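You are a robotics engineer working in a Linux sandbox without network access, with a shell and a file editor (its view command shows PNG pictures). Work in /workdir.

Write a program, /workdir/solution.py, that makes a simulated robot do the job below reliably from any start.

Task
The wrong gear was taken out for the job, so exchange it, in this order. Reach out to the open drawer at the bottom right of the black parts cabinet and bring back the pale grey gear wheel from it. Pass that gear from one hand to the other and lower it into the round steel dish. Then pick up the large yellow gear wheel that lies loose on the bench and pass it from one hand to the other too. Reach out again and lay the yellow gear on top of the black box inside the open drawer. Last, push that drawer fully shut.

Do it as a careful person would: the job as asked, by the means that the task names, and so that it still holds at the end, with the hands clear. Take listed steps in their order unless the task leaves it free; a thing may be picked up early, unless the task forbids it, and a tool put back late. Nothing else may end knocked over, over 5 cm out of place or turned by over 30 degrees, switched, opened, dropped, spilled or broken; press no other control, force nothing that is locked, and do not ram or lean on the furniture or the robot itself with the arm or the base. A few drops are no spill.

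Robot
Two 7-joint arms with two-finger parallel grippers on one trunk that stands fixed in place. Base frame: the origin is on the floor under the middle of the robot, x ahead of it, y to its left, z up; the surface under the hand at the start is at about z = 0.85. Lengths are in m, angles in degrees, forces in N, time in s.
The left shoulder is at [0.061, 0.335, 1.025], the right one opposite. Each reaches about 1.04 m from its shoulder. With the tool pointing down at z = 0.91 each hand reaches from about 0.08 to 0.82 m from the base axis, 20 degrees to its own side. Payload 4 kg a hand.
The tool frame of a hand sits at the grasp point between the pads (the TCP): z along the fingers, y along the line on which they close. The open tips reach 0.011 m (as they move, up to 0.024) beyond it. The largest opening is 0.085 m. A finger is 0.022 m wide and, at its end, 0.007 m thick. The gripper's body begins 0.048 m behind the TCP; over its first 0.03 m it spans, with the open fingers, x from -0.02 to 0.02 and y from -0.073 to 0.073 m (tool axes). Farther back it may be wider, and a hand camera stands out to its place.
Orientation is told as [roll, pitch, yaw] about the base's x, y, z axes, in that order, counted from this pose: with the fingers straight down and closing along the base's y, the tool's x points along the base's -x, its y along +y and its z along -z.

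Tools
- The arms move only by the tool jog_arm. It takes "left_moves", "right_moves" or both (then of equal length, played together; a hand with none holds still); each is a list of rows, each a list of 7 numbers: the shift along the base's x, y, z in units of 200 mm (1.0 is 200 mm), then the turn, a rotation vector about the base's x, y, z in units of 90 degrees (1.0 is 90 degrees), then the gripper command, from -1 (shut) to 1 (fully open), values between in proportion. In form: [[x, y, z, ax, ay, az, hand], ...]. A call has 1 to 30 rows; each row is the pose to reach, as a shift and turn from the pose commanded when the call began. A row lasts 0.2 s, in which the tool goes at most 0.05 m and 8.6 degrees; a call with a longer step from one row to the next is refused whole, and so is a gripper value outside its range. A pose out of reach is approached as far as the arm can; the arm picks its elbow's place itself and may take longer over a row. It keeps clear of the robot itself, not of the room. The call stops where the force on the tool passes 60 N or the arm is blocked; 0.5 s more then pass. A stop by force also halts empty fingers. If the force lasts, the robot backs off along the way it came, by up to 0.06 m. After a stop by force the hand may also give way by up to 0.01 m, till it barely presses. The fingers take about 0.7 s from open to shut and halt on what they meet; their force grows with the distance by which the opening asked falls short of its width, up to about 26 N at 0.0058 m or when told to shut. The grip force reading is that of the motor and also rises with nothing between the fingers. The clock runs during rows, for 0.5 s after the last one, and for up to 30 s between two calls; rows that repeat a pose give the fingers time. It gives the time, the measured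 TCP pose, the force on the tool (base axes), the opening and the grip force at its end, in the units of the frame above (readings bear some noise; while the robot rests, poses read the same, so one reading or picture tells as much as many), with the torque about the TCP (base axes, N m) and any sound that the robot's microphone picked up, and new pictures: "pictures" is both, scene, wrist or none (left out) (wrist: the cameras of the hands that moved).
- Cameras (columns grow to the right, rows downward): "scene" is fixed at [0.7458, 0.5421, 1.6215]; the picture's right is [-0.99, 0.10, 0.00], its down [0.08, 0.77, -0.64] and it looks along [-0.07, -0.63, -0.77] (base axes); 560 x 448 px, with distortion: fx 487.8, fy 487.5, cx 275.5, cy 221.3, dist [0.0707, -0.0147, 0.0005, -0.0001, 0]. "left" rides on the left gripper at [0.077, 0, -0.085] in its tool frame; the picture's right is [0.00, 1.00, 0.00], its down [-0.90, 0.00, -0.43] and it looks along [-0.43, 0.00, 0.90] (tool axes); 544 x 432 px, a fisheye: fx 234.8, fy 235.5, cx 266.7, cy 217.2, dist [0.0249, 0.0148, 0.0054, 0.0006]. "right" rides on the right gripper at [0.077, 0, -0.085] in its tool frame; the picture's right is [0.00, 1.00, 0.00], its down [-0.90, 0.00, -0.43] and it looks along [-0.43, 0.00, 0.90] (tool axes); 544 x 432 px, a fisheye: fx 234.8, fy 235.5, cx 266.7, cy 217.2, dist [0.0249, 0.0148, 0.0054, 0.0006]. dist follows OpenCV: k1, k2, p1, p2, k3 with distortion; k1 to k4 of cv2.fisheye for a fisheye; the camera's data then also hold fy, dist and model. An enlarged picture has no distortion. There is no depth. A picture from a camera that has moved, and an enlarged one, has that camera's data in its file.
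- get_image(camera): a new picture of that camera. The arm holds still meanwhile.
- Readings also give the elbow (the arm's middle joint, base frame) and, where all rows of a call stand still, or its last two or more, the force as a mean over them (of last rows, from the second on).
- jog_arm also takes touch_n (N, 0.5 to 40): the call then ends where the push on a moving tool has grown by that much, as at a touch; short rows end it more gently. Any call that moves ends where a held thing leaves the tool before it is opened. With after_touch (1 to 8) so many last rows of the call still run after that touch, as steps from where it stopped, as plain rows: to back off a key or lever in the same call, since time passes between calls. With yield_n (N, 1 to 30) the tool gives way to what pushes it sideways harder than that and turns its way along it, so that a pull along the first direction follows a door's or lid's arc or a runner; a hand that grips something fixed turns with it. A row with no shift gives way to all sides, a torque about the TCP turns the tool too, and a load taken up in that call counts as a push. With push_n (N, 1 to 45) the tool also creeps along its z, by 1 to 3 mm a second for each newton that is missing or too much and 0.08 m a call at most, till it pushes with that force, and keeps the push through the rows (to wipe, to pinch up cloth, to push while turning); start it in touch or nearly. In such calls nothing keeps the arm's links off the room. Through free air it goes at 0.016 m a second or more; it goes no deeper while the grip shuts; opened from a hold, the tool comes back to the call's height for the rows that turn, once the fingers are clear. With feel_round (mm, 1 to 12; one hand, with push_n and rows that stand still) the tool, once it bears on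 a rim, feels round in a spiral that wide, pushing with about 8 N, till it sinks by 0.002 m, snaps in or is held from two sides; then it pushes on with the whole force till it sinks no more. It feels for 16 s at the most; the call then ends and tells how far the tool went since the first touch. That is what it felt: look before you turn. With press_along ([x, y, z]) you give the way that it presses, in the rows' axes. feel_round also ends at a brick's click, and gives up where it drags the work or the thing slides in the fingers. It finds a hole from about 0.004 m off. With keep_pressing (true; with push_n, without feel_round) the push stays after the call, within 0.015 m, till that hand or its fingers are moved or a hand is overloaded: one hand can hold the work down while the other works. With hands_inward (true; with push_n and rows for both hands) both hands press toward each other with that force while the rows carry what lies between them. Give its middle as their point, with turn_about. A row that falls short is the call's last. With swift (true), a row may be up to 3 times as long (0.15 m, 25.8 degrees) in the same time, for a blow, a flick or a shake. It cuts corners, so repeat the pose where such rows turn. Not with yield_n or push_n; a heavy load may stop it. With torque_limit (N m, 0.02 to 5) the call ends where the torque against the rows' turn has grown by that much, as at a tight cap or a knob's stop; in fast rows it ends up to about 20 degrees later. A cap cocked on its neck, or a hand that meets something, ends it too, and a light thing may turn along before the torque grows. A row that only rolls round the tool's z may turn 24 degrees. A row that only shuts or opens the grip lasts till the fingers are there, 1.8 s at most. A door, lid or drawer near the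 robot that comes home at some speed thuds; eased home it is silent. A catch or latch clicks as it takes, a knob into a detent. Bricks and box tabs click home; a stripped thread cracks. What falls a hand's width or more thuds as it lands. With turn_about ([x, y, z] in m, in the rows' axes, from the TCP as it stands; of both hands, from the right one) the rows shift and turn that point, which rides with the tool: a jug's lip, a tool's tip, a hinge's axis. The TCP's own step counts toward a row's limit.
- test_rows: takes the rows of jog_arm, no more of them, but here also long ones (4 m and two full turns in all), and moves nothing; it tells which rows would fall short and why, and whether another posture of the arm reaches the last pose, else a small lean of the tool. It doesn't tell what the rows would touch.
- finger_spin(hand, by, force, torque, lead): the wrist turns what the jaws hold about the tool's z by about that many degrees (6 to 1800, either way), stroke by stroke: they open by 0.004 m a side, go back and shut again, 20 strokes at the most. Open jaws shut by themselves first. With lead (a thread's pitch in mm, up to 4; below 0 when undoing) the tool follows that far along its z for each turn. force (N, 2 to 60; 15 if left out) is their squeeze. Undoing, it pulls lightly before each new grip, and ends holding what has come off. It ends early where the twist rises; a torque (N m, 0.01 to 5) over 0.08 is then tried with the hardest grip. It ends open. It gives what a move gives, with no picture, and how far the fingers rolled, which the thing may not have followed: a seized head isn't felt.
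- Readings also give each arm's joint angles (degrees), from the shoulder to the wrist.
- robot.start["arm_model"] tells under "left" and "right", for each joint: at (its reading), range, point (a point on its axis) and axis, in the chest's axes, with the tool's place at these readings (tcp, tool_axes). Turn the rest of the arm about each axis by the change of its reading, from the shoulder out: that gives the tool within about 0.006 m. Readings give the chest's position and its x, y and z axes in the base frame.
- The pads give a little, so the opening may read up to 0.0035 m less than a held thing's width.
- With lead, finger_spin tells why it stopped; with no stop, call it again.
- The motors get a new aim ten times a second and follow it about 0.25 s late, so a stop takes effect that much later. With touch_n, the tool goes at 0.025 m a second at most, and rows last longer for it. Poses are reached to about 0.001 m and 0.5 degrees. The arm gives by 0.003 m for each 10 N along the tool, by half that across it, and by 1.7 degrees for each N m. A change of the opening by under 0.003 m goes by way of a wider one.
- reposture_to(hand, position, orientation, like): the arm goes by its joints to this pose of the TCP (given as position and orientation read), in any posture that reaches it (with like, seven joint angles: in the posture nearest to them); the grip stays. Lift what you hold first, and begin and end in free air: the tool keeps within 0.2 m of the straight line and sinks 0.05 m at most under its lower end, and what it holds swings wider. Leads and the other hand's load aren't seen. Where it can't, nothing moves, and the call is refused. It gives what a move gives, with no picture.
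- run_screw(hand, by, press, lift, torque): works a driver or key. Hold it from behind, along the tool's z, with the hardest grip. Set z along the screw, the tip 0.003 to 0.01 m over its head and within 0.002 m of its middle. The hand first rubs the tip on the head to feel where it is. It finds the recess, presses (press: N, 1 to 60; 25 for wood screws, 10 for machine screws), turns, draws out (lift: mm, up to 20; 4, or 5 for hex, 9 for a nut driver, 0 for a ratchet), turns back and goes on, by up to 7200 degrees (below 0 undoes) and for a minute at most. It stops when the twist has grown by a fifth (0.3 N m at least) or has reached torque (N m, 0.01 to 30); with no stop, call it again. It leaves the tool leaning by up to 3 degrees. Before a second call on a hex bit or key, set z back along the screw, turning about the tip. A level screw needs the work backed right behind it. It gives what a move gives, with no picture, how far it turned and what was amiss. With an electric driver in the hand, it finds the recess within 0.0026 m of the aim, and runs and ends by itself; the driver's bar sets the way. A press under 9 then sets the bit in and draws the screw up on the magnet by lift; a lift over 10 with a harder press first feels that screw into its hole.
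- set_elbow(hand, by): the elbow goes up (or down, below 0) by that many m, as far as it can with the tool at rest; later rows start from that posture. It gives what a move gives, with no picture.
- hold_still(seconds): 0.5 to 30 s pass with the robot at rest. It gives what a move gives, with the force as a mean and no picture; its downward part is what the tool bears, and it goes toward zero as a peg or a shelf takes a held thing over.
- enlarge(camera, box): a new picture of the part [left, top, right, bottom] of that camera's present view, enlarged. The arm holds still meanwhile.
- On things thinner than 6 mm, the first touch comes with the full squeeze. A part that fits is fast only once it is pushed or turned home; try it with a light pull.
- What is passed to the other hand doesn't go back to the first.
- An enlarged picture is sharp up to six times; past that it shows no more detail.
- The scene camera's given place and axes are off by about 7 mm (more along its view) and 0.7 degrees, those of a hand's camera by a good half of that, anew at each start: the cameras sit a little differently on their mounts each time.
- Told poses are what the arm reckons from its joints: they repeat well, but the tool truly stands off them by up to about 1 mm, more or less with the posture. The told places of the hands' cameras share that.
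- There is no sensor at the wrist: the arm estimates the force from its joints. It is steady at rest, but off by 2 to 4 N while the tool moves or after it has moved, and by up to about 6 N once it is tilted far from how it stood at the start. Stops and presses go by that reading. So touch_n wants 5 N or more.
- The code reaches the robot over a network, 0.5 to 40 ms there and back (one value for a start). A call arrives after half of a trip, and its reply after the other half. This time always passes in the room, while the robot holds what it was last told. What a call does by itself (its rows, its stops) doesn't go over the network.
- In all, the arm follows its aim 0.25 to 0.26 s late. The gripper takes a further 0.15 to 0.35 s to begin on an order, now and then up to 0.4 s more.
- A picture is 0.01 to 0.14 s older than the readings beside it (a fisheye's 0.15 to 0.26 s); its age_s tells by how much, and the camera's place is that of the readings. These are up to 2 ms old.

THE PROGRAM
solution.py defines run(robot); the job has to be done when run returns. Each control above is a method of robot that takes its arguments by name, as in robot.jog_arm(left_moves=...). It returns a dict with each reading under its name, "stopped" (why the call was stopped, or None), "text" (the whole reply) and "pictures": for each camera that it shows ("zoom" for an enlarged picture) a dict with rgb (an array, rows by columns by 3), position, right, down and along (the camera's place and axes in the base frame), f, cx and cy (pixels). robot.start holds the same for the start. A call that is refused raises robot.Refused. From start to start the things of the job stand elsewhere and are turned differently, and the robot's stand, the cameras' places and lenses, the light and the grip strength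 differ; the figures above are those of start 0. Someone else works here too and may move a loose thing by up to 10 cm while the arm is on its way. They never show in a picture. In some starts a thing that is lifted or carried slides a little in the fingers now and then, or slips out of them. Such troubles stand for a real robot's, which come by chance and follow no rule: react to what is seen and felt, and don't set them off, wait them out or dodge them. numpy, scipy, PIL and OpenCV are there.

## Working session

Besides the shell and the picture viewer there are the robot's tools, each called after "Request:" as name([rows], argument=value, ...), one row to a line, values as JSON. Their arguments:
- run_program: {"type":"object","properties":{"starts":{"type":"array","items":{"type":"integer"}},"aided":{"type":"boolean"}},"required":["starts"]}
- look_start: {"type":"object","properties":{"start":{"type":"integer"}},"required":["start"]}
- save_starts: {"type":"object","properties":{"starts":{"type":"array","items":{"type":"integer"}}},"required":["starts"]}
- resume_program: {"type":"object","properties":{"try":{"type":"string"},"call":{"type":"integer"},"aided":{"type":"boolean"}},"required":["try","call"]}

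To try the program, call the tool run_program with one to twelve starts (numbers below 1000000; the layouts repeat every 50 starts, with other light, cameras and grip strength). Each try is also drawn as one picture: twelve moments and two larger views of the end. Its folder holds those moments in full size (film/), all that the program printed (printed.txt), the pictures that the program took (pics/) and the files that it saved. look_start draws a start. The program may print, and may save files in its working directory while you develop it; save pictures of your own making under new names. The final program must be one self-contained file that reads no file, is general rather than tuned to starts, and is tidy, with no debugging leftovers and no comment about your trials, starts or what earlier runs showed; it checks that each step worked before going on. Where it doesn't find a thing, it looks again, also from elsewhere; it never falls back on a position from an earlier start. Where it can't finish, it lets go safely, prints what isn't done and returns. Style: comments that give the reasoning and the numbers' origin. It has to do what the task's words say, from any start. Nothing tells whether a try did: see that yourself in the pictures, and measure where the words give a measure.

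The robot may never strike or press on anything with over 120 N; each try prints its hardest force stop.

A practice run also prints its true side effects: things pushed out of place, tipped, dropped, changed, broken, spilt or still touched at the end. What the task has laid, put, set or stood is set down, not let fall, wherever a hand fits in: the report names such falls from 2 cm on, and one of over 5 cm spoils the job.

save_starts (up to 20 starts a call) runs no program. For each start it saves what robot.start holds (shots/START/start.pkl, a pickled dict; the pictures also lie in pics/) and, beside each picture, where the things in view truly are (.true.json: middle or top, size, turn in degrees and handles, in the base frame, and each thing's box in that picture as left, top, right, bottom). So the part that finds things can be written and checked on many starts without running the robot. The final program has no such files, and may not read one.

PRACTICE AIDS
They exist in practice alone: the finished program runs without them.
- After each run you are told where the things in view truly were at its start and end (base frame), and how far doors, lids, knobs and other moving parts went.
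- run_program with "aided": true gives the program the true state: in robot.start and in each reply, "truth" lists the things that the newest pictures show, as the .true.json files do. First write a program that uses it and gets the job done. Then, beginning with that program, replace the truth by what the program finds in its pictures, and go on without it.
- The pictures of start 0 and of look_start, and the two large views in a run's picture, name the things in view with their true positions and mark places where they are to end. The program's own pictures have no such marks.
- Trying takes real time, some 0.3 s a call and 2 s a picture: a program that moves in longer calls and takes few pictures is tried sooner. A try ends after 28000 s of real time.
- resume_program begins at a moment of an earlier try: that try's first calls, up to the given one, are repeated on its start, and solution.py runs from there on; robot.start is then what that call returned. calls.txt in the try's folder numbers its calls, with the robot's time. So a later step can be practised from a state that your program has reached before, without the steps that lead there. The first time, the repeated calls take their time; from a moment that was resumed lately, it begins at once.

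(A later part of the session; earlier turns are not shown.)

```bash
cd /workdir && cat dev/p1_base.py dev/p2_vision.py
```

```text
"""Exchange two gear wheels between a cabinet drawer, a steel dish and the bench.

Lengths are in m, angles in degrees; poses are 4x4 matrices in the base frame.

Both gears are gripped by the rim. A gear passed between hands that face each
other arrives upside down. That does no harm in the dish, where the hand has to
come straight down, so the grey gear is passed that way. The yellow gear is to
lie hub up as it did before, so the second hand takes it from the side, in the
gear's own plane, and lays it down edge first.
"""
import itertools
from collections import namedtuple

import cv2
import numpy as np
from scipy import ndimage, optimize, signal
from scipy.spatial.transform import Rotation

# ---------------------------------------------------------------- the things
# Sizes are measured from enlarged pictures and by touch. No place is assumed.

BENCH = 0.85                    # height of the bench top, from the robot's description
Gear = namedtuple("Gear", "name diameter disc teeth")   # disc: thickness without the hub
GREY = Gear("grey gear", 0.0478, 0.007, 33)
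YELLOW = Gear("yellow gear", 0.0337, 0.006, 23)
HUB_HEIGHT, HUB_RADIUS, BORE_RADIUS = 0.004, 0.0045, 0.0015     # the hub is on one side only
DISH_RIM, DISH_RIM_RADIUS = BENCH + 0.035, 0.051
DISH_FLOOR, DISH_FLOOR_RADIUS = BENCH + 0.004, 0.043
BOX_TOP, BOX_DEPTH, BOX_WIDTH = BENCH + 0.048, 0.056, 0.092
# The drawer's frame sits in the middle of the box's top, with x into the cabinet.
DRAWER_FRONT, DRAWER_TRAVEL = -0.041, 0.115
DRAWER_SOLIDS = [               # (low corner, high corner) in that frame
    ((-0.056, -0.066, -0.03), (-0.040, 0.066, 0.021)),      # front wall with its lip
    ((-0.043, -0.075, -0.03), (0.075, -0.061, 0.021)),      # side walls
    ((-0.043, 0.061, -0.03), (0.075, 0.075, 0.021)),
    ((0.060, -0.080, -0.05), (0.250, 0.450, 0.400)),        # cabinet, with the other drawers' lips
]

# ----------------------------------------------------------------- the robot

SIDE = {"left": 1, "right": -1}
FULL_OPEN = 0.085
PAD_HALF = 0.011                # half the width of a finger
LENS = (0.077, 0.0, -0.085)     # a hand's camera in the tool frame
WRIST_BACK = 0.3095             # wrist centre behind the TCP, from the arm model
EASY_REACH, FULL_REACH = 0.700, 0.733   # shoulder to wrist; a straight arm spans 0.735
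FINGER_PLAY = 0.012             # opening beyond a gear's diameter: four times the error of a sighting each side
HOVER = 0.10                    # height over the work at which long moves begin and end
CLOSE = 0.04                    # height for the last look: just above the dish's rim and the drawer's walls
UP = np.array([0.0, 0.0, 1.0])
TOOL_DOWN = np.diag([-1.0, 1.0, -1.0])  # tool axes at a told orientation of zero


class Trouble(Exception):
    """A step can't be done."""


class Lost(Trouble):
    """A gear isn't where it should be, which a fresh look and another go may mend."""


# ------------------------------------------------------------------ geometry

def unit(vector):
    return vector / np.linalg.norm(vector, axis=-1, keepdims=True)


def turn(axis, degrees):
    return Rotation.from_rotvec(np.radians(degrees) * np.asarray(axis, float)).as_matrix()


def turn_between(first, second):
    """Rotation vector (radians, base axes) from one pose's axes to another's."""
    return Rotation.from_matrix(second[:3, :3] @ first[:3, :3].T).as_rotvec()


def frame(place=(0, 0, 0), axes=np.eye(3)):
    pose = np.eye(4)
    pose[:3, :3], pose[:3, 3] = axes, place
    return pose


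def shifted(pose, by):
    return frame(pose[:3, 3] + by, pose[:3, :3])


def into(pose, points):
    """Points given in a frame, expressed in the frame's parent."""
    return np.asarray(points, float) @ pose[:3, :3].T + pose[:3, 3]


def apart(first, second):
    """Distance between two places, seen from above."""
    return float(np.linalg.norm(np.asarray(first)[:2] - np.asarray(second)[:2]))


def slant(direction):
    """Degrees between a direction and straight up."""
    return np.degrees(np.arccos(np.clip(direction[2], -1, 1)))


def tool_axes(heading, lean):
    """Fingers pointing down and `lean` degrees towards `heading`, pads upright.

    The camera is then on the upper side, where it looks down on the work and
    stays clear of the bench.
    """
    return turn(UP, heading) @ turn([0, 1, 0], -lean) @ np.diag([1.0, -1.0, -1.0])


def tip_reach(opening):
    """How far the fingertips stand beyond the TCP.

    The fingers swing on 57.5 mm links, which gives the stated 0.011 when open
    and 0.024 when shut.
    """
    return np.sqrt(0.0575 ** 2 - (opening / 2 - 0.0055) ** 2) - 0.033


def hand_points(opening):
    """Points over the outer edges of a hand (tool frame), for clearance checks."""
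    tip, inner = tip_reach(opening), opening / 2
    edges = []
    for x, y in itertools.product((-1, 1), repeat=2):
        edges += [(np.multiply(a, (x, y, 1)), np.multiply(b, (x, y, 1))) for a, b in (
            ((PAD_HALF, inner, tip), (PAD_HALF, inner, tip - 0.038)),               # pad
            ((PAD_HALF, inner + 0.008, tip), (PAD_HALF, inner + 0.008, tip - 0.033)),
            ((0.0135, inner + 0.008, tip - 0.033), (0.0135, inner + 0.031, tip - 0.047)),
            ((0.0135, inner + 0.031, tip - 0.047), (0.0135, 0.070, -0.075)),        # outer links
            ((0.0195, inner + 0.014, tip - 0.039), (0.0195, 0.020, -0.078)),        # inner link
            ((0.0195, inner + 0.002, tip - 0.039), (0.0195, 0.007, -0.078)),
            ((0.046, 0.0, -0.078), (0.046, 0.0, -WRIST_BACK)),                      # wrist
            ((0.033, 0.033, -0.078), (0.033, 0.033, -WRIST_BACK)),
            ((0.0, 0.046, -0.078), (0.0, 0.046, -WRIST_BACK)))]
    for y in (-0.02, 0.02):
        edges += [((-0.055, y, -0.075), (-0.055, y, -0.115)),                       # block
                  ((0.090, y, -0.072), (0.103, y, -0.100)),                         # camera
                  ((0.090, y, -0.072), (0.046, y, -0.090)),
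                  ((0.085, 2 * y, -0.135), (0.085, 2 * y, -0.165))]                 # wrist's housing
    return np.vstack([np.linspace(a, b, 9) for a, b in edges])


# -------------------------------------------------------------------- motion

class Arm:
    """One arm: its kinematics, its readings and its moves."""

    def __init__(self, robot, name, readings):
        self.robot, self.name, self.readings = robot, name, readings
        self.side = SIDE[name]
        model = robot.start["arm_model"][name]
        self.chest = frame(readings["chest position"], np.array(readings["chest axes"]).T)
        self.zero, self.limits = np.array(model["at"]), np.array(model["range"])
        self.axes, self.pivots = unit(np.array(model["axis"])), np.array(model["point"])
        self.tcp = frame(model["tcp"], Rotation.from_matrix(np.array(model["tool_axes"]).T).as_matrix())
        self.shoulder = into(self.chest, self.pivots[1])
        self.aim = self.pose            # the commanded pose, from which rows count
        self.opening = FULL_OPEN        # the commanded opening
        self.holding = None             # the Gear in its fingers
        self.hold = None                # the grip on it

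    @property
    def pose(self):
        told = Rotation.from_euler("xyz", self.readings[self.name + "_orientation"], degrees=True)
        return frame(self.readings[self.name + "_position"], told.as_matrix() @ TOOL_DOWN)

    @property
    def width(self):
        return self.readings[self.name + "_grip_width"]

    @property
    def joints(self):
        return np.array(self.readings[self.name + "_joint angles"])

    def stretch(self, pose):
        """Distance from the shoulder to the wrist for this tool pose."""
        return np.linalg.norm(pose[:3, 3] - WRIST_BACK * pose[:3, 2] - self.shoulder)

    def forward(self, joints):
        """Tool pose, and every joint's point and axis."""
        chain, points, axes = self.chest, [], []
        turns = Rotation.from_rotvec(self.axes * np.radians(joints - self.zero)[:, None]).as_matrix()
        for axis, pivot, turned in zip(self.axes, self.pivots, turns):
            points.append(into(chain, pivot))
            axes.append(chain[:3, :3] @ axis)
            chain = chain @ frame(pivot - turned @ pivot, turned)
        return chain @ self.tcp, np.array(points), np.array(axes)

    def posture(self, pose):
        """Joint angles for a pose, or None if there are none.

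        Always the same family: elbow up and 30 degrees outwards, shoulder and
        wrist bent forwards. Left to itself the arm drifts towards its joint
        limits over a series of large turns.
        """
        if self.stretch(pose) > FULL_REACH:
            return None
        line = unit(pose[:3, 3] - WRIST_BACK * pose[:3, 2] - self.shoulder)
        across = turn(line, -30 * self.side) @ unit(np.cross(UP, line))
        joints = np.array([-20.0, 30, -30, 80, 0, 70, 0])
        for _ in range(80):
            now, points, axes = self.forward(joints)
            # 0.3 m per radian weighs turns against shifts.
            error = np.r_[pose[:3, 3] - now[:3, 3], 0.3 * turn_between(now, pose),
                          (self.shoulder - points[3]) @ across]
            if np.linalg.norm(error[:6]) < 5e-4 and abs(error[6]) < 0.02:
                break
            swing = np.cross(axes, points[3] - points) @ across * (np.arange(7) < 3)
            slopes = np.vstack([np.cross(axes, now[:3, 3] - points).T, 0.3 * axes.T, swing])
            step = np.degrees(np.linalg.solve(slopes.T @ slopes + 1e-5 * np.eye(7), slopes.T @ error))
            joints += step * min(1.0, 20 / np.abs(step).max())
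            joints[3] = np.clip(joints[3], *self.limits[3])
            for bend in (1, 5):         # a joint bent backwards has a twin that is bent forwards
                if joints[bend] < 0:
                    joints[bend - 1:bend + 2] += 180, -2 * joints[bend], 180
            joints = (joints + 180) % 360 - 180
        else:
            return None
        return joints if self.slack(joints) > 0 else None

    def slack(self, joints):
        """Degrees left to the nearest joint limit."""
        return min((joints - self.limits[:, 0]).min(), (self.limits[:, 1] - joints).min())

    def note(self, reply):
        """Keep the readings of a reply; says whether the call ran to its end."""
        self.readings.update(reply)
        if reply["stopped"]:
            self.aim = self.pose
        if self.holding and not self.spans(self.holding):
            gear, self.holding = self.holding, None
            raise Lost(f"the {gear.name} slipped from the {self.name} hand")
        return not reply["stopped"]

    def spans(self, gear):
        """Whether the fingers stand as on this gear's rim; the pads give by up to 3.5 mm."""
        return -0.006 < self.width - gear.diameter < 0.003

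    def wait(self, seconds=0.5):
        self.note(self.robot.hold_still(seconds=seconds))

    def jog(self, goal, step=0.035, **options):
        """Go straight to a pose in rows of `step`; says whether it got through unstopped."""
        begin, turned = self.aim, turn_between(self.aim, goal)
        way = goal[:3, 3] - begin[:3, 3]
        count = int(max(np.linalg.norm(way) / step, np.degrees(np.linalg.norm(turned)) / 7)) + 1
        for done in range(0, count, 25):
            shares = np.arange(1, min(25, count - done) + 1) / count
            rows = [[*(way * share / 0.2), *(turned * share / (np.pi / 2)), 2 * self.opening / FULL_OPEN - 1]
                    for share in shares]
            self.aim = frame(self.aim[:3, 3] + way * shares[-1],
                             Rotation.from_rotvec(turned * shares[-1]).as_matrix() @ self.aim[:3, :3])
            if not self.note(self.robot.jog_arm(**{self.name + "_moves": np.array(rows).tolist()}, **options)):
                return False
        return True

    def go(self, goal, step=0.035):
        """A straight move through free air, checked for having arrived."""
        for _ in range(2):              # a gear that slides in the fingers may end a call early
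            self.jog(goal, step)
            if np.linalg.norm(self.pose[:3, 3] - goal[:3, 3]) < 0.006:
                return
            self.aim = self.pose
        raise Trouble(f"the {self.name} hand didn't get to {goal[:3, 3].round(3)}")

    def settle(self, goal):
        """Take out the millimetre that joint friction leaves after a move."""
        miss = goal[:3, 3] - self.pose[:3, 3]
        if np.linalg.norm(miss) > 0.0007:
            self.jog(shifted(self.aim, miss))

    def grip(self, opening):
        self.opening = float(np.clip(opening, 0, FULL_OPEN))
        self.jog(self.aim)

    def travel(self, goal, depth=0):
        """A long move by the joints, which ends in the posture of `posture`.

        Joint moves bow away from the straight line. One that would bow by over
        3 cm, or turn a joint by nearly half a turn, is split at its middle.
        """
        joints = self.posture(goal)
        if joints is None:
            raise Trouble(f"the {self.name} hand can't reach {goal[:3, 3].round(3)}")
        middle = self.forward((self.joints + joints) / 2)[0]
        straight = frame((self.pose[:3, 3] + goal[:3, 3]) / 2, middle[:3, :3])
        bow = np.linalg.norm(middle[:3, 3] - straight[:3, 3])
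        sweep = np.abs(joints - self.joints).max()
        if (bow > 0.03 or sweep > 150) and depth < 3 and self.posture(straight) is not None:
            self.travel(straight, depth + 1)
            self.travel(goal, depth + 1)
            return
        told = Rotation.from_matrix(goal[:3, :3] @ TOOL_DOWN).as_euler("xyz", degrees=True)
        try:
            reply = self.robot.reposture_to(hand=self.name, position=goal[:3, 3].tolist(),
                                            orientation=told.tolist(), like=joints.tolist())
        except self.robot.Refused:
            self.go(goal)
            return
        self.aim = goal
        if not self.note(reply):
            self.go(goal)


# ------------------------------------------------------------------ pictures
# Things are found by their outlines alone, whichever side of an edge is the
# brighter, since the light, the shadows and the steel's reflections all vary.
# An outline is an array of (point, direction along the edge) pairs.

def edge_field(image, blur):
    """Per pixel: the edge's direction as a complex number of doubled angle, and its strength.

    Doubling the angle makes dark-to-bright and bright-to-dark alike. The number
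    nears size 1 on a clear edge and fades where the slope is mere grain.
    """
    smooth = cv2.GaussianBlur(image.astype(np.float32), (0, 0), blur)
    slope = (cv2.Sobel(smooth, cv2.CV_32F, 1, 0) + 1j * cv2.Sobel(smooth, cv2.CV_32F, 0, 1)) / 8
    energy = (np.abs(slope) ** 2).sum(axis=2)
    grain = 4 * np.median(energy[image.any(axis=2)]) + 0.1 if image.any() else 1.0
    return -(slope ** 2).sum(axis=2) / (energy + grain), np.sqrt(energy)


class View:
    """A picture with the camera that took it."""

    def __init__(self, picture, pose=None):
        self.rgb = picture["rgb"]
        self.focal = np.array([picture["f"], picture.get("fy", picture["f"])])
        self.centre = np.array([picture["cx"], picture["cy"]])
        self.model, self.dist = picture.get("model"), picture.get("dist")
        axes = np.column_stack([picture["right"], picture["down"], picture["along"]])
        self.pose = frame(picture["position"], axes) if pose is None else pose
        self.size = np.array(self.rgb.shape[1::-1])
        self.free = np.ones(self.rgb.shape[:2], np.uint8)     # 0 where the camera's own hand is in the way
        self.fields = {}

    def project(self, points):
        """Pixels of points in the base frame; far outside for what lies behind the lens."""
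        local = (np.asarray(points) - self.pose[:3, 3]) @ self.pose[:3, :3]
        flat = local[..., :2] / np.maximum(local[..., 2:], 1e-4)
        radius = np.linalg.norm(flat, axis=-1, keepdims=True) + 1e-9
        if self.model == "fisheye":
            angle = np.arctan(radius)
            flat = flat / radius * angle * np.polyval([*self.dist[::-1], 1], angle ** 2)
        elif self.model:                # the tangential terms come to under half a pixel
            flat = flat * np.polyval([self.dist[1], self.dist[0], 1], np.minimum(radius, 1) ** 2)
        return flat * self.focal + self.centre

    def hide(self, points):
        """Leave out the part of the picture that a solid with these corners covers."""
        cv2.fillConvexPoly(self.free, cv2.convexHull(self.project(points).astype(np.int32)), 0)

    def sees(self, points):
        return ndimage.map_coordinates(self.free, self.project(points).T[::-1], order=0).T > 0

    def rectified(self, plane, half, pixel):
        """The picture as it falls on a plane, `half` (x, y) each way from its origin.

        Also gives the base-frame point of each new pixel.
        """
        x, y = (np.arange(-int(h / pixel), int(h / pixel) + 1) * pixel for h in np.broadcast_to(half, 2))
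        points = into(plane, np.stack([*np.meshgrid(x, y), np.zeros((len(y), len(x)))], axis=-1))
        pixels = np.clip(self.project(points), -9, 9999).astype(np.float32)
        coarser = pixel * self.focal[0] / np.linalg.norm(plane[:3, 3] - self.pose[:3, 3])
        source = cv2.GaussianBlur(self.rgb.astype(np.float32), (0, 0), 0.1 + 0.4 * coarser)
        return cv2.remap(source, pixels, None, cv2.INTER_LINEAR), points

    def matches(self, plane, half, pixel, outlines):
        """How well each flat outline fits (0 to 1) at each place of a plane, and those places."""
        margin = max(np.abs(outline[:, 0]).max() for outline in outlines) + 2 * pixel
        image, points = self.rectified(plane, np.add(half, margin), pixel)
        field = edge_field(image, 1.0)[0] * ndimage.minimum_filter(self.sees(points), 7)
        reach, scores = int(margin / pixel), []
        for outline in outlines:
            kernel = np.zeros((2 * reach + 1,) * 2, np.complex64)
            column, row = np.round(outline[:, 0, :2].T / pixel).astype(int) + reach
            np.add.at(kernel, (row, column), (outline[:, 1, 0] + 1j * outline[:, 1, 1]) ** 2 / len(outline))
            scores.append(signal.correlate(field, kernel, "valid", "fft").real)
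        return np.array(scores), points[reach:-reach, reach:-reach]

    def support(self, outline, blur, sharpen=0.0):
        """Per point of an outline in the base frame: how well an edge agrees with it.

        With `sharpen` the edge's strength counts too, which gives the sum a
        narrow peak.
        """
        if (blur, sharpen) not in self.fields:
            field, strength = edge_field(self.rgb, blur)
            self.fields[blur, sharpen] = field * strength ** sharpen * self.free
        pixels = self.project(outline[:, 0])
        along = self.project(outline[:, 0] + 1e-4 * outline[:, 1]) - pixels
        seen = ndimage.map_coordinates(self.fields[blur, sharpen], pixels.T[::-1], order=1)
        return (seen * np.exp(-2j * np.arctan2(along[:, 1], along[:, 0]))).real

    def fit(self, outline_at, steps, blurs=(2.0, 1.0)):
        """The parameters, from zero on, at which an outline lies best on the picture's edges."""
        best = np.zeros(len(steps))
        for blur in blurs:
            best = optimize.minimize(
                lambda trial: -self.support(outline_at(trial * steps), blur, 0.5).mean(), best,
                method="Nelder-Mead", options={"xatol": 0.03, "fatol": 1, "maxfev": 500,
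                                               "initial_simplex": best + np.eye(len(steps) + 1, len(steps), -1)}).x
        return best * steps


def peaks(score, points, spacing, count):
    """The best `count` local maxima of a score map, as (score, place)."""
    rows, columns = np.nonzero((score == ndimage.maximum_filter(score, spacing)) & (score > 0.05))
    order = np.argsort(-score[rows, columns])[:count]
    return [(score[rows[k], columns[k]], points[rows[k], columns[k]]) for k in order]


def placed(pose, outline):
    return np.stack([into(pose, outline[:, 0]), outline[:, 1] @ pose[:3, :3].T], axis=1)


def line(start, end, count):
    points = np.linspace(start, end, count)
    return np.stack([points, np.tile(unit(points[-1] - points[0]), (count, 1))], axis=1)


def ring(radius, height=0.0, count=120):
    angles = np.arange(count) * 2 * np.pi / count
    cos, sin, zero = np.cos(angles), np.sin(angles), np.zeros(count)
    return np.stack([np.c_[radius * cos, radius * sin, zero + height], np.c_[-sin, cos, zero]], axis=1)


def finger_outline(opening):
    """The edges of both fingertips that a hand's camera sees against the background (tool frame)."""
    tip, inner = tip_reach(opening), opening / 2
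    # The corners are rounded, so the top edge stands 0.8 mm short both ways.
    one = np.vstack([line((0.0102, inner + 0.0015, tip - 0.0008), (0.0102, inner + 0.0065, tip - 0.0008), 16),
                     line((0.007, inner, tip), (-0.006, inner, tip), 12),
                     line((-PAD_HALF, inner, tip - 0.006), (-PAD_HALF, inner, tip - 0.022), 12)])
    return np.vstack([one, one * (1, -1, 1)])
```

```bash
cd /workdir && cat dev/p2b_shapes.py dev/p2c_camera.py
```

```text
def teeth(gear):
    """The toothed edge of one face. A tooth is 2 mm high; its tip is a third of the pitch wide."""
    outer, pitch = gear.diameter / 2, 2 * np.pi / gear.teeth
    root, tip = (radius * np.array([np.cos(share * pitch), np.sin(share * pitch), 0])
                 for radius, share in ((outer - 0.002, 0.43), (outer, 0.16)))
    flank = line(root, tip, 5)[1:-1]
    tooth = np.vstack([flank, flank * (1, -1, 1), line(tip, tip * (1, -1, 1), 3)[1:2]])
    return np.vstack([placed(frame(axes=turn(UP, 360 * k / gear.teeth)), tooth) for k in range(gear.teeth)])


def box_outline():
    x, y = BOX_DEPTH / 2, BOX_WIDTH / 2
    half = np.vstack([line((x, -y, 0), (x, y, 0), 60), line((-x, y, 0), (x, y, 0), 40)])
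    return np.vstack([half, half * (-1, -1, 1)])


# A thing's looks, with the origin in the middle of its top, `height` over its foot. rough: the
# outline for a whole picture. top, foot, marks: those for an enlarged one, tried at the angles
# in `turns` on a grid of `pixel`. sure: the least support that counts as a find; it lies midway
# between what the thing itself gets and what shadows and other round things get.
Shape = namedtuple("Shape", "name height rough top foot marks turns pixel sure")
NOTHING = np.zeros((0, 2, 3))
HUB = np.vstack([ring(HUB_RADIUS, HUB_HEIGHT, 30), ring(BORE_RADIUS, HUB_HEIGHT, 30)])
DISH = Shape("steel dish", DISH_RIM - DISH_FLOOR, ring(DISH_RIM_RADIUS), ring(DISH_RIM_RADIUS, count=240),
             ring(DISH_FLOOR_RADIUS, DISH_FLOOR - DISH_RIM), NOTHING, [0], 0.0006, 0.5)
BOX = Shape("black box", 0.0, box_outline(), box_outline(), NOTHING, NOTHING, range(-12, 13, 2), 0.0008, 0.5)
SHAPE_OF = {gear: Shape(gear.name, gear.disc, ring(gear.diameter / 2 - 0.001), teeth(gear),
                        placed(frame(-gear.disc * UP), teeth(gear)), HUB,
                        np.arange(6) * 60 / gear.teeth, 0.0003, 0.38) for gear in (GREY, YELLOW)}


def showing(shape, eye):
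    """The edges of a shape that show from a point in its own frame."""
    near = unit(shape.foot[:, 0, :2]) @ unit(eye[:2]) > 0.4
    return np.vstack([shape.top, shape.foot[near], shape.marks])


def pinpoint(view, shape, planes, spread, tilting=False):
    """(support, pose) of a shape whose top lies about in one of these planes, within `spread` of its origin."""
    tried = []
    for plane in planes:
        eye = into(np.linalg.inv(plane), view.pose[:3, 3])
        if unit(eye)[2] < 0.3:          # seen nearly edge on
            continue
        outlines = [placed(frame(axes=turn(UP, angle)), showing(shape, eye @ turn(UP, angle)))
                    for angle in shape.turns]
        for outline in outlines:        # cast along the line of sight on to the plane
            outline[:, 0] = eye + (outline[:, 0] - eye) * eye[2] / (eye[2] - outline[:, :1, 2])
        scores, points = view.matches(plane, spread, shape.pixel, outlines)
        best, row, column = np.unravel_index(scores.argmax(), scores.shape)
        tried.append((scores.max(), frame(points[row, column], plane[:3, :3] @ turn(UP, shape.turns[best]))))
    if not tried:
        return 0.0, None
    rough = max(tried, key=lambda entry: entry[0])[1]
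    eye = into(np.linalg.inv(rough), view.pose[:3, 3])
    outline = showing(shape, eye)

    def pose(change):       # sideways, along the line of sight, about its own axis, and two tilts
        tilt = Rotation.from_rotvec(np.radians([*change[4:], 0])).as_matrix() if tilting else np.eye(3)
        return rough @ frame(change[2] * eye + (*change[:2], 0), tilt @ turn(UP, change[3]))

    steps = (0.0004, 0.0004, 0.006, 0.7) + (3, 3) * tilting
    change = view.fit(lambda trial: placed(pose(trial), outline), steps)
    found = pose(change)
    if abs(change[2]) > 0.12 or unit(view.pose[:3, 3] - found[:3, 3]) @ found[:3, 2] < 0.25:
        return 0.0, None                # the outline has shrunk or flattened on to some other edge
    top = placed(found, shape.top)      # what is hidden doesn't count against it, up to a half
    return view.support(top, 1.0).sum() / max(view.sees(top[:, 0]).sum(), len(top) / 2), found


def face_height(shape, axes):
    """How high the middle of a thing's top is over the surface on which its lowest edge rests."""
    return np.abs(shape.top[:, 0]).max() * np.linalg.norm(axes[:2, 2]) + shape.height * axes[2, 2]


def slopes(view, shape, spot, spread):
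    """The planes, of all tilts, in which a circle of a gear's size shows best about a spot.

    They come from three separate places, since the gear's shadow is an oval too.
    """
    eye = view.pose[:3, 3]
    middle = spot + 0.015 * UP
    facing = frame(middle, Rotation.align_vectors([eye - middle], [UP])[0].as_matrix())
    tilts = [turn(UP, heading) @ turn([0, 1, 0], tilt) for tilt in range(5, 91, 5)
             for heading in np.arange(0, 360, 5 / np.sin(np.radians(tilt)))]
    tilts = [axes for axes in tilts if axes[:, 2] @ facing[:3, 2] > 0.3]
    nearness = [(eye[2] - middle[2]) / (eye[2] - spot[2] - face_height(shape, axes)) for axes in tilts]
    ellipses = [placed(frame(axes=facing[:3, :3].T @ axes), shape.rough) * (1, 1, 0) for axes in tilts]
    scores, points = view.matches(facing, spread, 0.0008, [
        np.stack([ellipse[:, 0] * scale, unit(ellipse[:, 1])], axis=1) for ellipse, scale in zip(ellipses, nearness)])
    planes = []
    for _, centre in peaks(scores.max(axis=0), points, 25, 3):
        close = np.linalg.norm(points - centre, axis=-1) < 0.006
        planes += [frame(eye + (points[close][scores[k, close].argmax()] - eye) / nearness[k], tilts[k])
                   for k in np.argsort(-scores[:, close].max(axis=1))[:35]]
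    return planes


def yellowness(image):
    return (image[..., :2].min(axis=-1) - image[..., 2]) / (image.max(axis=-1) + 10)


# ------------------------------------------------------------------- cameras

# place: the spot on the surface under the thing; top: the pose of its top face.
# For a gear also: which side is up, the gap under its disc, and whether it lies other than flat.
Sighting = namedtuple("Sighting", "place top hub_up gap tilted", defaults=(None, True, 0.0, False))


class Camera:
    """The scene camera, or the one on an arm's hand."""

    def __init__(self, robot, layout, arm=None):
        self.robot, self.layout, self.arm = robot, layout, arm
        self.name = arm.name if arm else "scene"
        self.optics = robot.start["pictures"][self.name]
        self.lens = np.linalg.inv(self.carrier()) @ View(self.optics).pose

    def carrier(self):
        return self.arm.pose if self.arm else np.eye(4)

    def whole(self):
        if self.arm:
            self.arm.wait()             # a picture may be a quarter of a second older than the readings
        return View(self.robot.get_image(camera=self.name)["pictures"][self.name], self.carrier() @ self.lens)

    def enlarged(self, place, radius):
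        """An enlarged view of what lies within `radius` of a place; None if that is out of sight."""
        if self.arm:
            self.arm.wait()
        whole = View(self.optics, self.carrier() @ self.lens)
        if not whole.sees([place])[0]:
            return None
        pixels = whole.project(place + ring(radius)[:, 0] @ whole.pose[:3, :3].T)
        half = np.clip(np.ptp(pixels, axis=0).max() / 2, 36, 130)   # under 36 it gains no detail
        corner = np.clip(whole.project(place) - half, 0, whole.size - 2 * half)
        reply = self.robot.enlarge(camera=self.name, box=[int(edge) for edge in (*corner, *(corner + 2 * half))])
        return View(reply["pictures"]["zoom"], whole.pose)

    def past_the_hand(self, view):
        """Hide the fingers, and the gear between them, in a view."""
        if self.arm:
            tool, tip = self.arm.pose, tip_reach(self.arm.width)
            points = hand_points(self.arm.width)
            for side, (near, far) in itertools.product((1, -1), ((0.0, 0.039), (0.03, 0.085))):
                part = (points[:, 1] * side > 0) & (near <= tip - points[:, 2]) & (tip - points[:, 2] <= far)
                view.hide(into(tool, points[part]))
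            if self.arm.holding:
                disc = ring(self.arm.holding.diameter / 2 + 0.002)[:, 0] @ view.pose[:3, :3].T
                view.hide(into(tool, (0, 0, tip - 0.008)) + disc)
        return view

    def calibrate(self):
        """Correct the lens's told place by where the open fingertips appear; says whether that worked."""
        view = self.enlarged(self.arm.pose[:3, 3], 0.062)
        fingers = placed(self.arm.pose, finger_outline(self.arm.width))

        def outline(shift):
            return fingers - [view.pose[:3, :3] @ shift, np.zeros(3)]

        grid = np.arange(-0.012, 0.0121, 0.001)         # three times the stated error
        rough = np.array(max(itertools.product(grid, grid, grid[::3]),
                             key=lambda shift: view.support(outline(shift), 2.0, 0.5).mean()))
        shift = rough + view.fit(lambda more: outline(rough + more), (0.0005, 0.0005, 0.001))
        if view.support(outline(shift), 1.0).mean() < 0.85:
            return False
        self.lens = self.lens @ frame(shift)
        return True

    def align(self, seen, true):
        """Turn the record of a fixed camera so that what it saw at one place comes to lie at another."""
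        rays = unit(np.array([seen, true]) - self.lens[:3, 3])
        self.lens[:3, :3] = Rotation.from_rotvec(np.cross(*rays)).as_matrix() @ self.lens[:3, :3]

    def inspect(self, shape, near, spread, any_tilt=False):
        """A Sighting of the shape if it stands within `spread` of a place, or None."""
        top, spread = near + shape.height * UP, spread + 0.015 * any_tilt     # a tilted gear stands higher
        view = self.enlarged(top, np.abs(shape.top[:, 0]).max() + spread)
        if view is None:
            return None
        self.past_the_hand(view)
        if any_tilt:
            support, pose = pinpoint(view, shape, slopes(view, shape, near, spread), 0.005, tilting=True)
        else:
            support, pose = pinpoint(view, shape, [frame(top)], spread)
        if support < shape.sure:
            return None
        hub_up = len(shape.marks) == 0 or view.support(placed(pose, shape.marks), 1.0).mean() > 0.18
        tilted, height = slant(pose[:3, 2]) > 11, face_height(shape, pose[:3, :3])
        # A size tells the distance to a few percent, the level on which a thing stands does better.
        ray = pose[:3, 3] - view.pose[:3, 3]
        _, miss, gap = min((abs(miss), miss, gap) for level in self.layout.levels(shape, pose[:3, 3])
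                           for gap in ([0.0] if hub_up or tilted else [0.0, HUB_HEIGHT])
                           for miss in [level + gap + height - pose[2, 3]])
        if abs(miss) < 0.003 + 0.03 * np.linalg.norm(ray):
            pose = shifted(pose, ray * miss / ray[2])
        elif shape is DISH or shape is BOX:     # a shadow, or something else of that form
            return None
        return Sighting(pose[:3, 3] - (gap + height) * UP, pose, hub_up, gap, tilted)

    def first_of(self, shape, places, any_tilt=False):
        """The first Sighting at any of these rough places, or None."""
        return next(filter(None, (self.inspect(shape, place, 0.04, any_tilt) for place in places)), None)

    def search(self, shape):
        """A Sighting of the shape anywhere in reach, or None."""
        view, guesses = self.past_the_hand(self.whole()), []
        for level in self.layout.levels(shape):
            area = frame([0.6, 0, level + shape.height]), (0.45, 0.7), 0.002
            scores, points = view.matches(*area, [shape.rough])
            score = scores[0]
            if shape is SHAPE_OF[YELLOW]:       # yellower than its surroundings, whatever the colour cast
                tint = cv2.resize(yellowness(view.rectified(*area)[0]), score.shape[::-1])
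                score = score + 3 * (cv2.GaussianBlur(tint, (0, 0), 3) - cv2.GaussianBlur(tint, (0, 0), 15))
            guesses += peaks(score, points, 15, 6)
        guesses.sort(key=lambda entry: -entry[0])
        return self.first_of(shape, [top - shape.height * UP for _, top in guesses])

    def changes(self, before):
        """The places on the bench that differ most from an earlier view."""
        area = frame([0.6, 0, BENCH + 0.015]), (0.45, 0.7), 0.002
        (old, points), (new, _) = before.rectified(*area), self.whole().rectified(*area)
        change = np.log((new + 20) / (old + 20))
        change -= cv2.GaussianBlur(change, (0, 0), 20)      # takes out the light and broad shadows
        score = cv2.GaussianBlur(np.abs(change).max(axis=2), (0, 0), 6)
        return [place - 0.015 * UP for _, place in peaks(score / score.max(), points, 21, 8)]

    def measure_hold(self):
        """Bring the arm's record of its grip up to date: a gear can slide and turn between the pads."""
        gear, hold = self.arm.holding, self.arm.hold
        shape, face = SHAPE_OF[gear], frame(gear.disc / 2 * UP)
        view = self.enlarged(into(self.arm.pose, hold[:3, 3]), gear.diameter / 2 + 0.022)
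        tool = self.arm.pose
        for skews in ((0,), (-7, 7)):   # the pads mostly set it square, so askew comes second
            moves = [frame(lift * UP, turn([0, 1, 0], tilt) @ turn([1, 0, 0], skew)) for skew in skews
                     for lift in np.arange(-0.008, 0.009, 0.004) for tilt in range(-36, 37, 6)]
            support, pose = pinpoint(view, shape, [tool @ hold @ move @ face for move in moves], 0.016, tilting=True)
            if support > shape.sure:
                seen = np.linalg.inv(tool) @ pose @ np.linalg.inv(face)
                ahead = unit(np.cross(hold[:3, 1], seen[:3, 2]))
                self.arm.hold = frame(seen[:3, 3], np.column_stack([ahead, np.cross(seen[:3, 2], ahead), seen[:3, 2]]))
                return
```

```bash
cd /workdir && cat dev/p3_plan.py
```

```text
# --------------------------------------------------------------------- grips
# A grip is the gear's pose in the tool frame. The gear's own frame sits in the
# middle of its disc, with z out of the face that the hand's camera sees and y
# along the line on which the fingers close.

def tip_grip(gear, lean, beyond=0.0):
    """The grip on a level gear of a leaning hand whose pads reach `beyond` below the disc.

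    The rim meets the pads in the middle of the corner that dips into the disc's height.
    """
    angle, depth = np.radians(lean), gear.disc / 2 + beyond
    ahead = min(depth / max(np.tan(angle), 1e-6), 2 * PAD_HALF * np.cos(angle))
    axes = tool_axes(0, lean).T
    corner = np.array([-PAD_HALF, 0, tip_reach(gear.diameter)])
    return frame(corner + axes @ [(ahead - depth * np.tan(angle)) / 2, 0, depth], axes)


def side_grip(gear):
    """The grip of a hand that lies in the gear's plane, its tips 9 mm past the middle."""
    return frame([0, 0, tip_reach(gear.diameter) - 0.009], tool_axes(0, 90).T)


def resting(gear, grip, axes, spot):
    """The tool pose at which the gear, or a fingertip, meets the surface at `spot`.

    A tilted gear swings down about its lowest edge when let go, which is allowed for.
    """
    centre, normal = axes @ grip[:3, 3], axes @ grip[:3, 2]
    slope, radius = np.linalg.norm(normal[:2]), gear.diameter / 2
    lowest = min(centre[2] - radius * slope - gear.disc / 2 * abs(normal[2]),
                 axes[2, 2] * tip_reach(gear.diameter) - abs(axes[2, 0]) * PAD_HALF)
    swing = normal[:2] * (radius * slope / (1 + abs(normal[2])) + gear.disc / 2)
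    return frame(spot + np.r_[swing - centre[:2], -lowest], axes)


def raised(pose, height):
    return shifted(pose, height * UP)


def hovering(pose):
    """Above a working pose and 7 cm back, from where the camera sees the work past the fingers."""
    ahead = np.cross(UP, pose[:3, 1])
    return shifted(pose, HOVER * UP - 0.07 * ahead * (1 if ahead @ pose[:3, 2] > -0.1 else -1))


# ------------------------------------------------------------------ planning

Stance = namedtuple("Stance", "cost pose grip lean")


class Layout:
    """Where the drawer and the dish are, and how a hand best stands among them."""

    def __init__(self):
        self.drawer = None              # the drawer's frame
        self.dish = None                # the middle of the dish's floor

    def levels(self, shape, place=None):
        """The heights at which a thing's foot can be."""
        if shape is DISH or shape is BOX:
            return [DISH_FLOOR if shape is DISH else BOX_TOP]
        in_dish = place is not None and self.dish is not None and apart(place, self.dish) < DISH_RIM_RADIUS
        return [DISH_FLOOR if in_dish else BENCH, BOX_TOP]

    def clearance(self, points):
        """The least gap between these points and the drawer, the cabinet or the dish's wall."""
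        local, gaps = into(np.linalg.inv(self.drawer), points), []
        for low, high in DRAWER_SOLIDS:
            outside = np.maximum(low - local, local - high)
            gaps.append(np.linalg.norm(np.maximum(outside, 0), axis=1) + np.minimum(outside.max(axis=1), 0))
        wall = np.interp(points[:, 2], (DISH_FLOOR, DISH_RIM), (DISH_FLOOR_RADIUS, DISH_RIM_RADIUS))
        gaps.append(np.hypot(np.linalg.norm(points[:, :2] - self.dish[:2], axis=1) - wall,
                             np.maximum(points[:, 2] - DISH_RIM, 0)))
        return np.min(gaps)

    def best(self, arm, gear, stances):
        """The cheapest of these Stances that the arm can take, once reach and room are counted in.

        Costs are in degrees of tilt. A stretched arm and a gap of under 7 mm weigh heavily.
        """
        points, options = hand_points(gear.diameter + FINGER_PLAY), []
        for stance in stances:
            if arm.stretch(raised(stance.pose, CLOSE)) < FULL_REACH - 0.004:
                gap = self.clearance(into(stance.pose, points))
                options.append(stance._replace(
                    cost=stance.cost + 2000 * max(0, arm.stretch(stance.pose) - EASY_REACH)
                    + 8000 * max(0, 0.007 - gap) + 20000 * max(0, 0.003 - gap)))
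        options.sort(key=lambda option: option.cost)
        feasible = (option for option in options[:60]
                    if all(arm.posture(pose) is not None for pose in (option.pose, hovering(option.pose))))
        return next(feasible, Stance(np.inf, None, None, None))

    def stance(self, arm, gear, spot, grip_at, leans=range(0, 59, 2), liked=0, headings=range(-90, 91, 5)):
        """The best way for an arm to have a gear rest at `spot`; grip_at gives the grip for a lean.

        The gear's tilt counts most, the hand's heading and a lean other than the liked one a little.
        """
        stances = []
        for lean, heading in itertools.product(leans, headings):
            grip = grip_at(lean)
            pose = resting(gear, grip, tool_axes(heading, lean), spot)
            cost = slant((pose @ grip)[:3, 2]) + 0.5 * abs(lean - liked) + 0.3 * abs(heading - np.mean(headings))
            stances.append(Stance(cost, pose, grip, lean))
        return self.best(arm, gear, stances)

    def straddle(self, arm, gear, sighting):
        """The best way to take a tilted gear from above, by the ends of its level diameter.

        The hand's camera has to see a face at 25 degrees or more on the way there.
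        """
        points, stances = hand_points(gear.diameter), []
        for over, spin, lean in itertools.product((0, 180), range(0, 360, 5), range(0, 76, 15)):
            disc = sighting.top @ frame(-gear.disc / 2 * UP, turn([1, 0, 0], over) @ turn(UP, spin))
            grip = frame([0, 0, tip_reach(gear.diameter) - 0.006], tool_axes(0, lean).T)
            pose = disc @ np.linalg.inv(grip)
            sight = unit(into(hovering(pose), LENS) - disc[:3, 3]) @ disc[:3, 2]
            if (abs(pose[2, 1]) < 0.27 and slant(-pose[:3, 2]) < 50 and sight > 0.42
                    and into(pose, points)[:, 2].min() > sighting.place[2] - 0.001):
                cost = slant(-pose[:3, 2]) + 60 * abs(pose[2, 1]) + 20 * np.linalg.norm(turn_between(arm.aim, pose))
                stances.append(Stance(cost, pose, grip, lean))
        return self.best(arm, gear, stances)

    def bare_spot(self):
        """A place on the bench that both hands reach, well inside its edges and away from the dish.

        The bench is clear for 0.5 m in front of the drawer and 0.3 m to either side.
        """
        box = self.drawer[:3, 3]
        middle = np.array([min(box[0] - 0.23, 0.58), 0.03 + 0.3 * box[1], BENCH])
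        spots = [middle + (x, y, 0) for x in (0, -0.04) for y in (0, -0.04, 0.04, -0.08, 0.08)]
        return max(spots, key=lambda spot: min(apart(spot, self.dish), 0.13))

    def meeting(self, giver, taker, take):
        """The gear's pose for a pass; `take` is the taker's tool pose in the gear's frame.

        The hands come from their own sides and the pair is rolled about the line
        between them, so that the joints have room and the gear stays low, with
        every part of the hands 8 cm up, over the dish and the drawer.
        """
        tools = np.linalg.inv(giver.hold), take
        across = giver.side * unit(tools[1][:3, 2] - tools[0][:3, 2])
        ahead = sum(tool[:3, 2] + 0.05 * tool[:3, 0] for tool in tools)
        ahead = unit(ahead - across * (ahead @ across))
        options = []
        for roll in range(-90, 91, 15):
            turned = frame(axes=turn([0, 1, 0], roll) @ np.array([ahead, across, np.cross(ahead, across)]))
            lowest = min(into(turned @ tool, hand_points(0.06))[:, 2].min() for tool in tools)
            pose = shifted(turned, self.bare_spot() + (0.08 - lowest) * UP)
            postures = [arm.posture(pose @ tool) for arm, tool in zip((giver, taker), tools)]
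            if not any(joints is None for joints in postures):
                strain = sum(3 * max(0, 25 - arm.slack(joints)) + max(0, 25 - joints[5]) + 0.1 * abs(joints[6])
                             for arm, joints in zip((giver, taker), postures))
                options.append((strain - 300 * lowest, pose))
        return min(options, key=lambda option: option[0], default=(np.inf, None))
```

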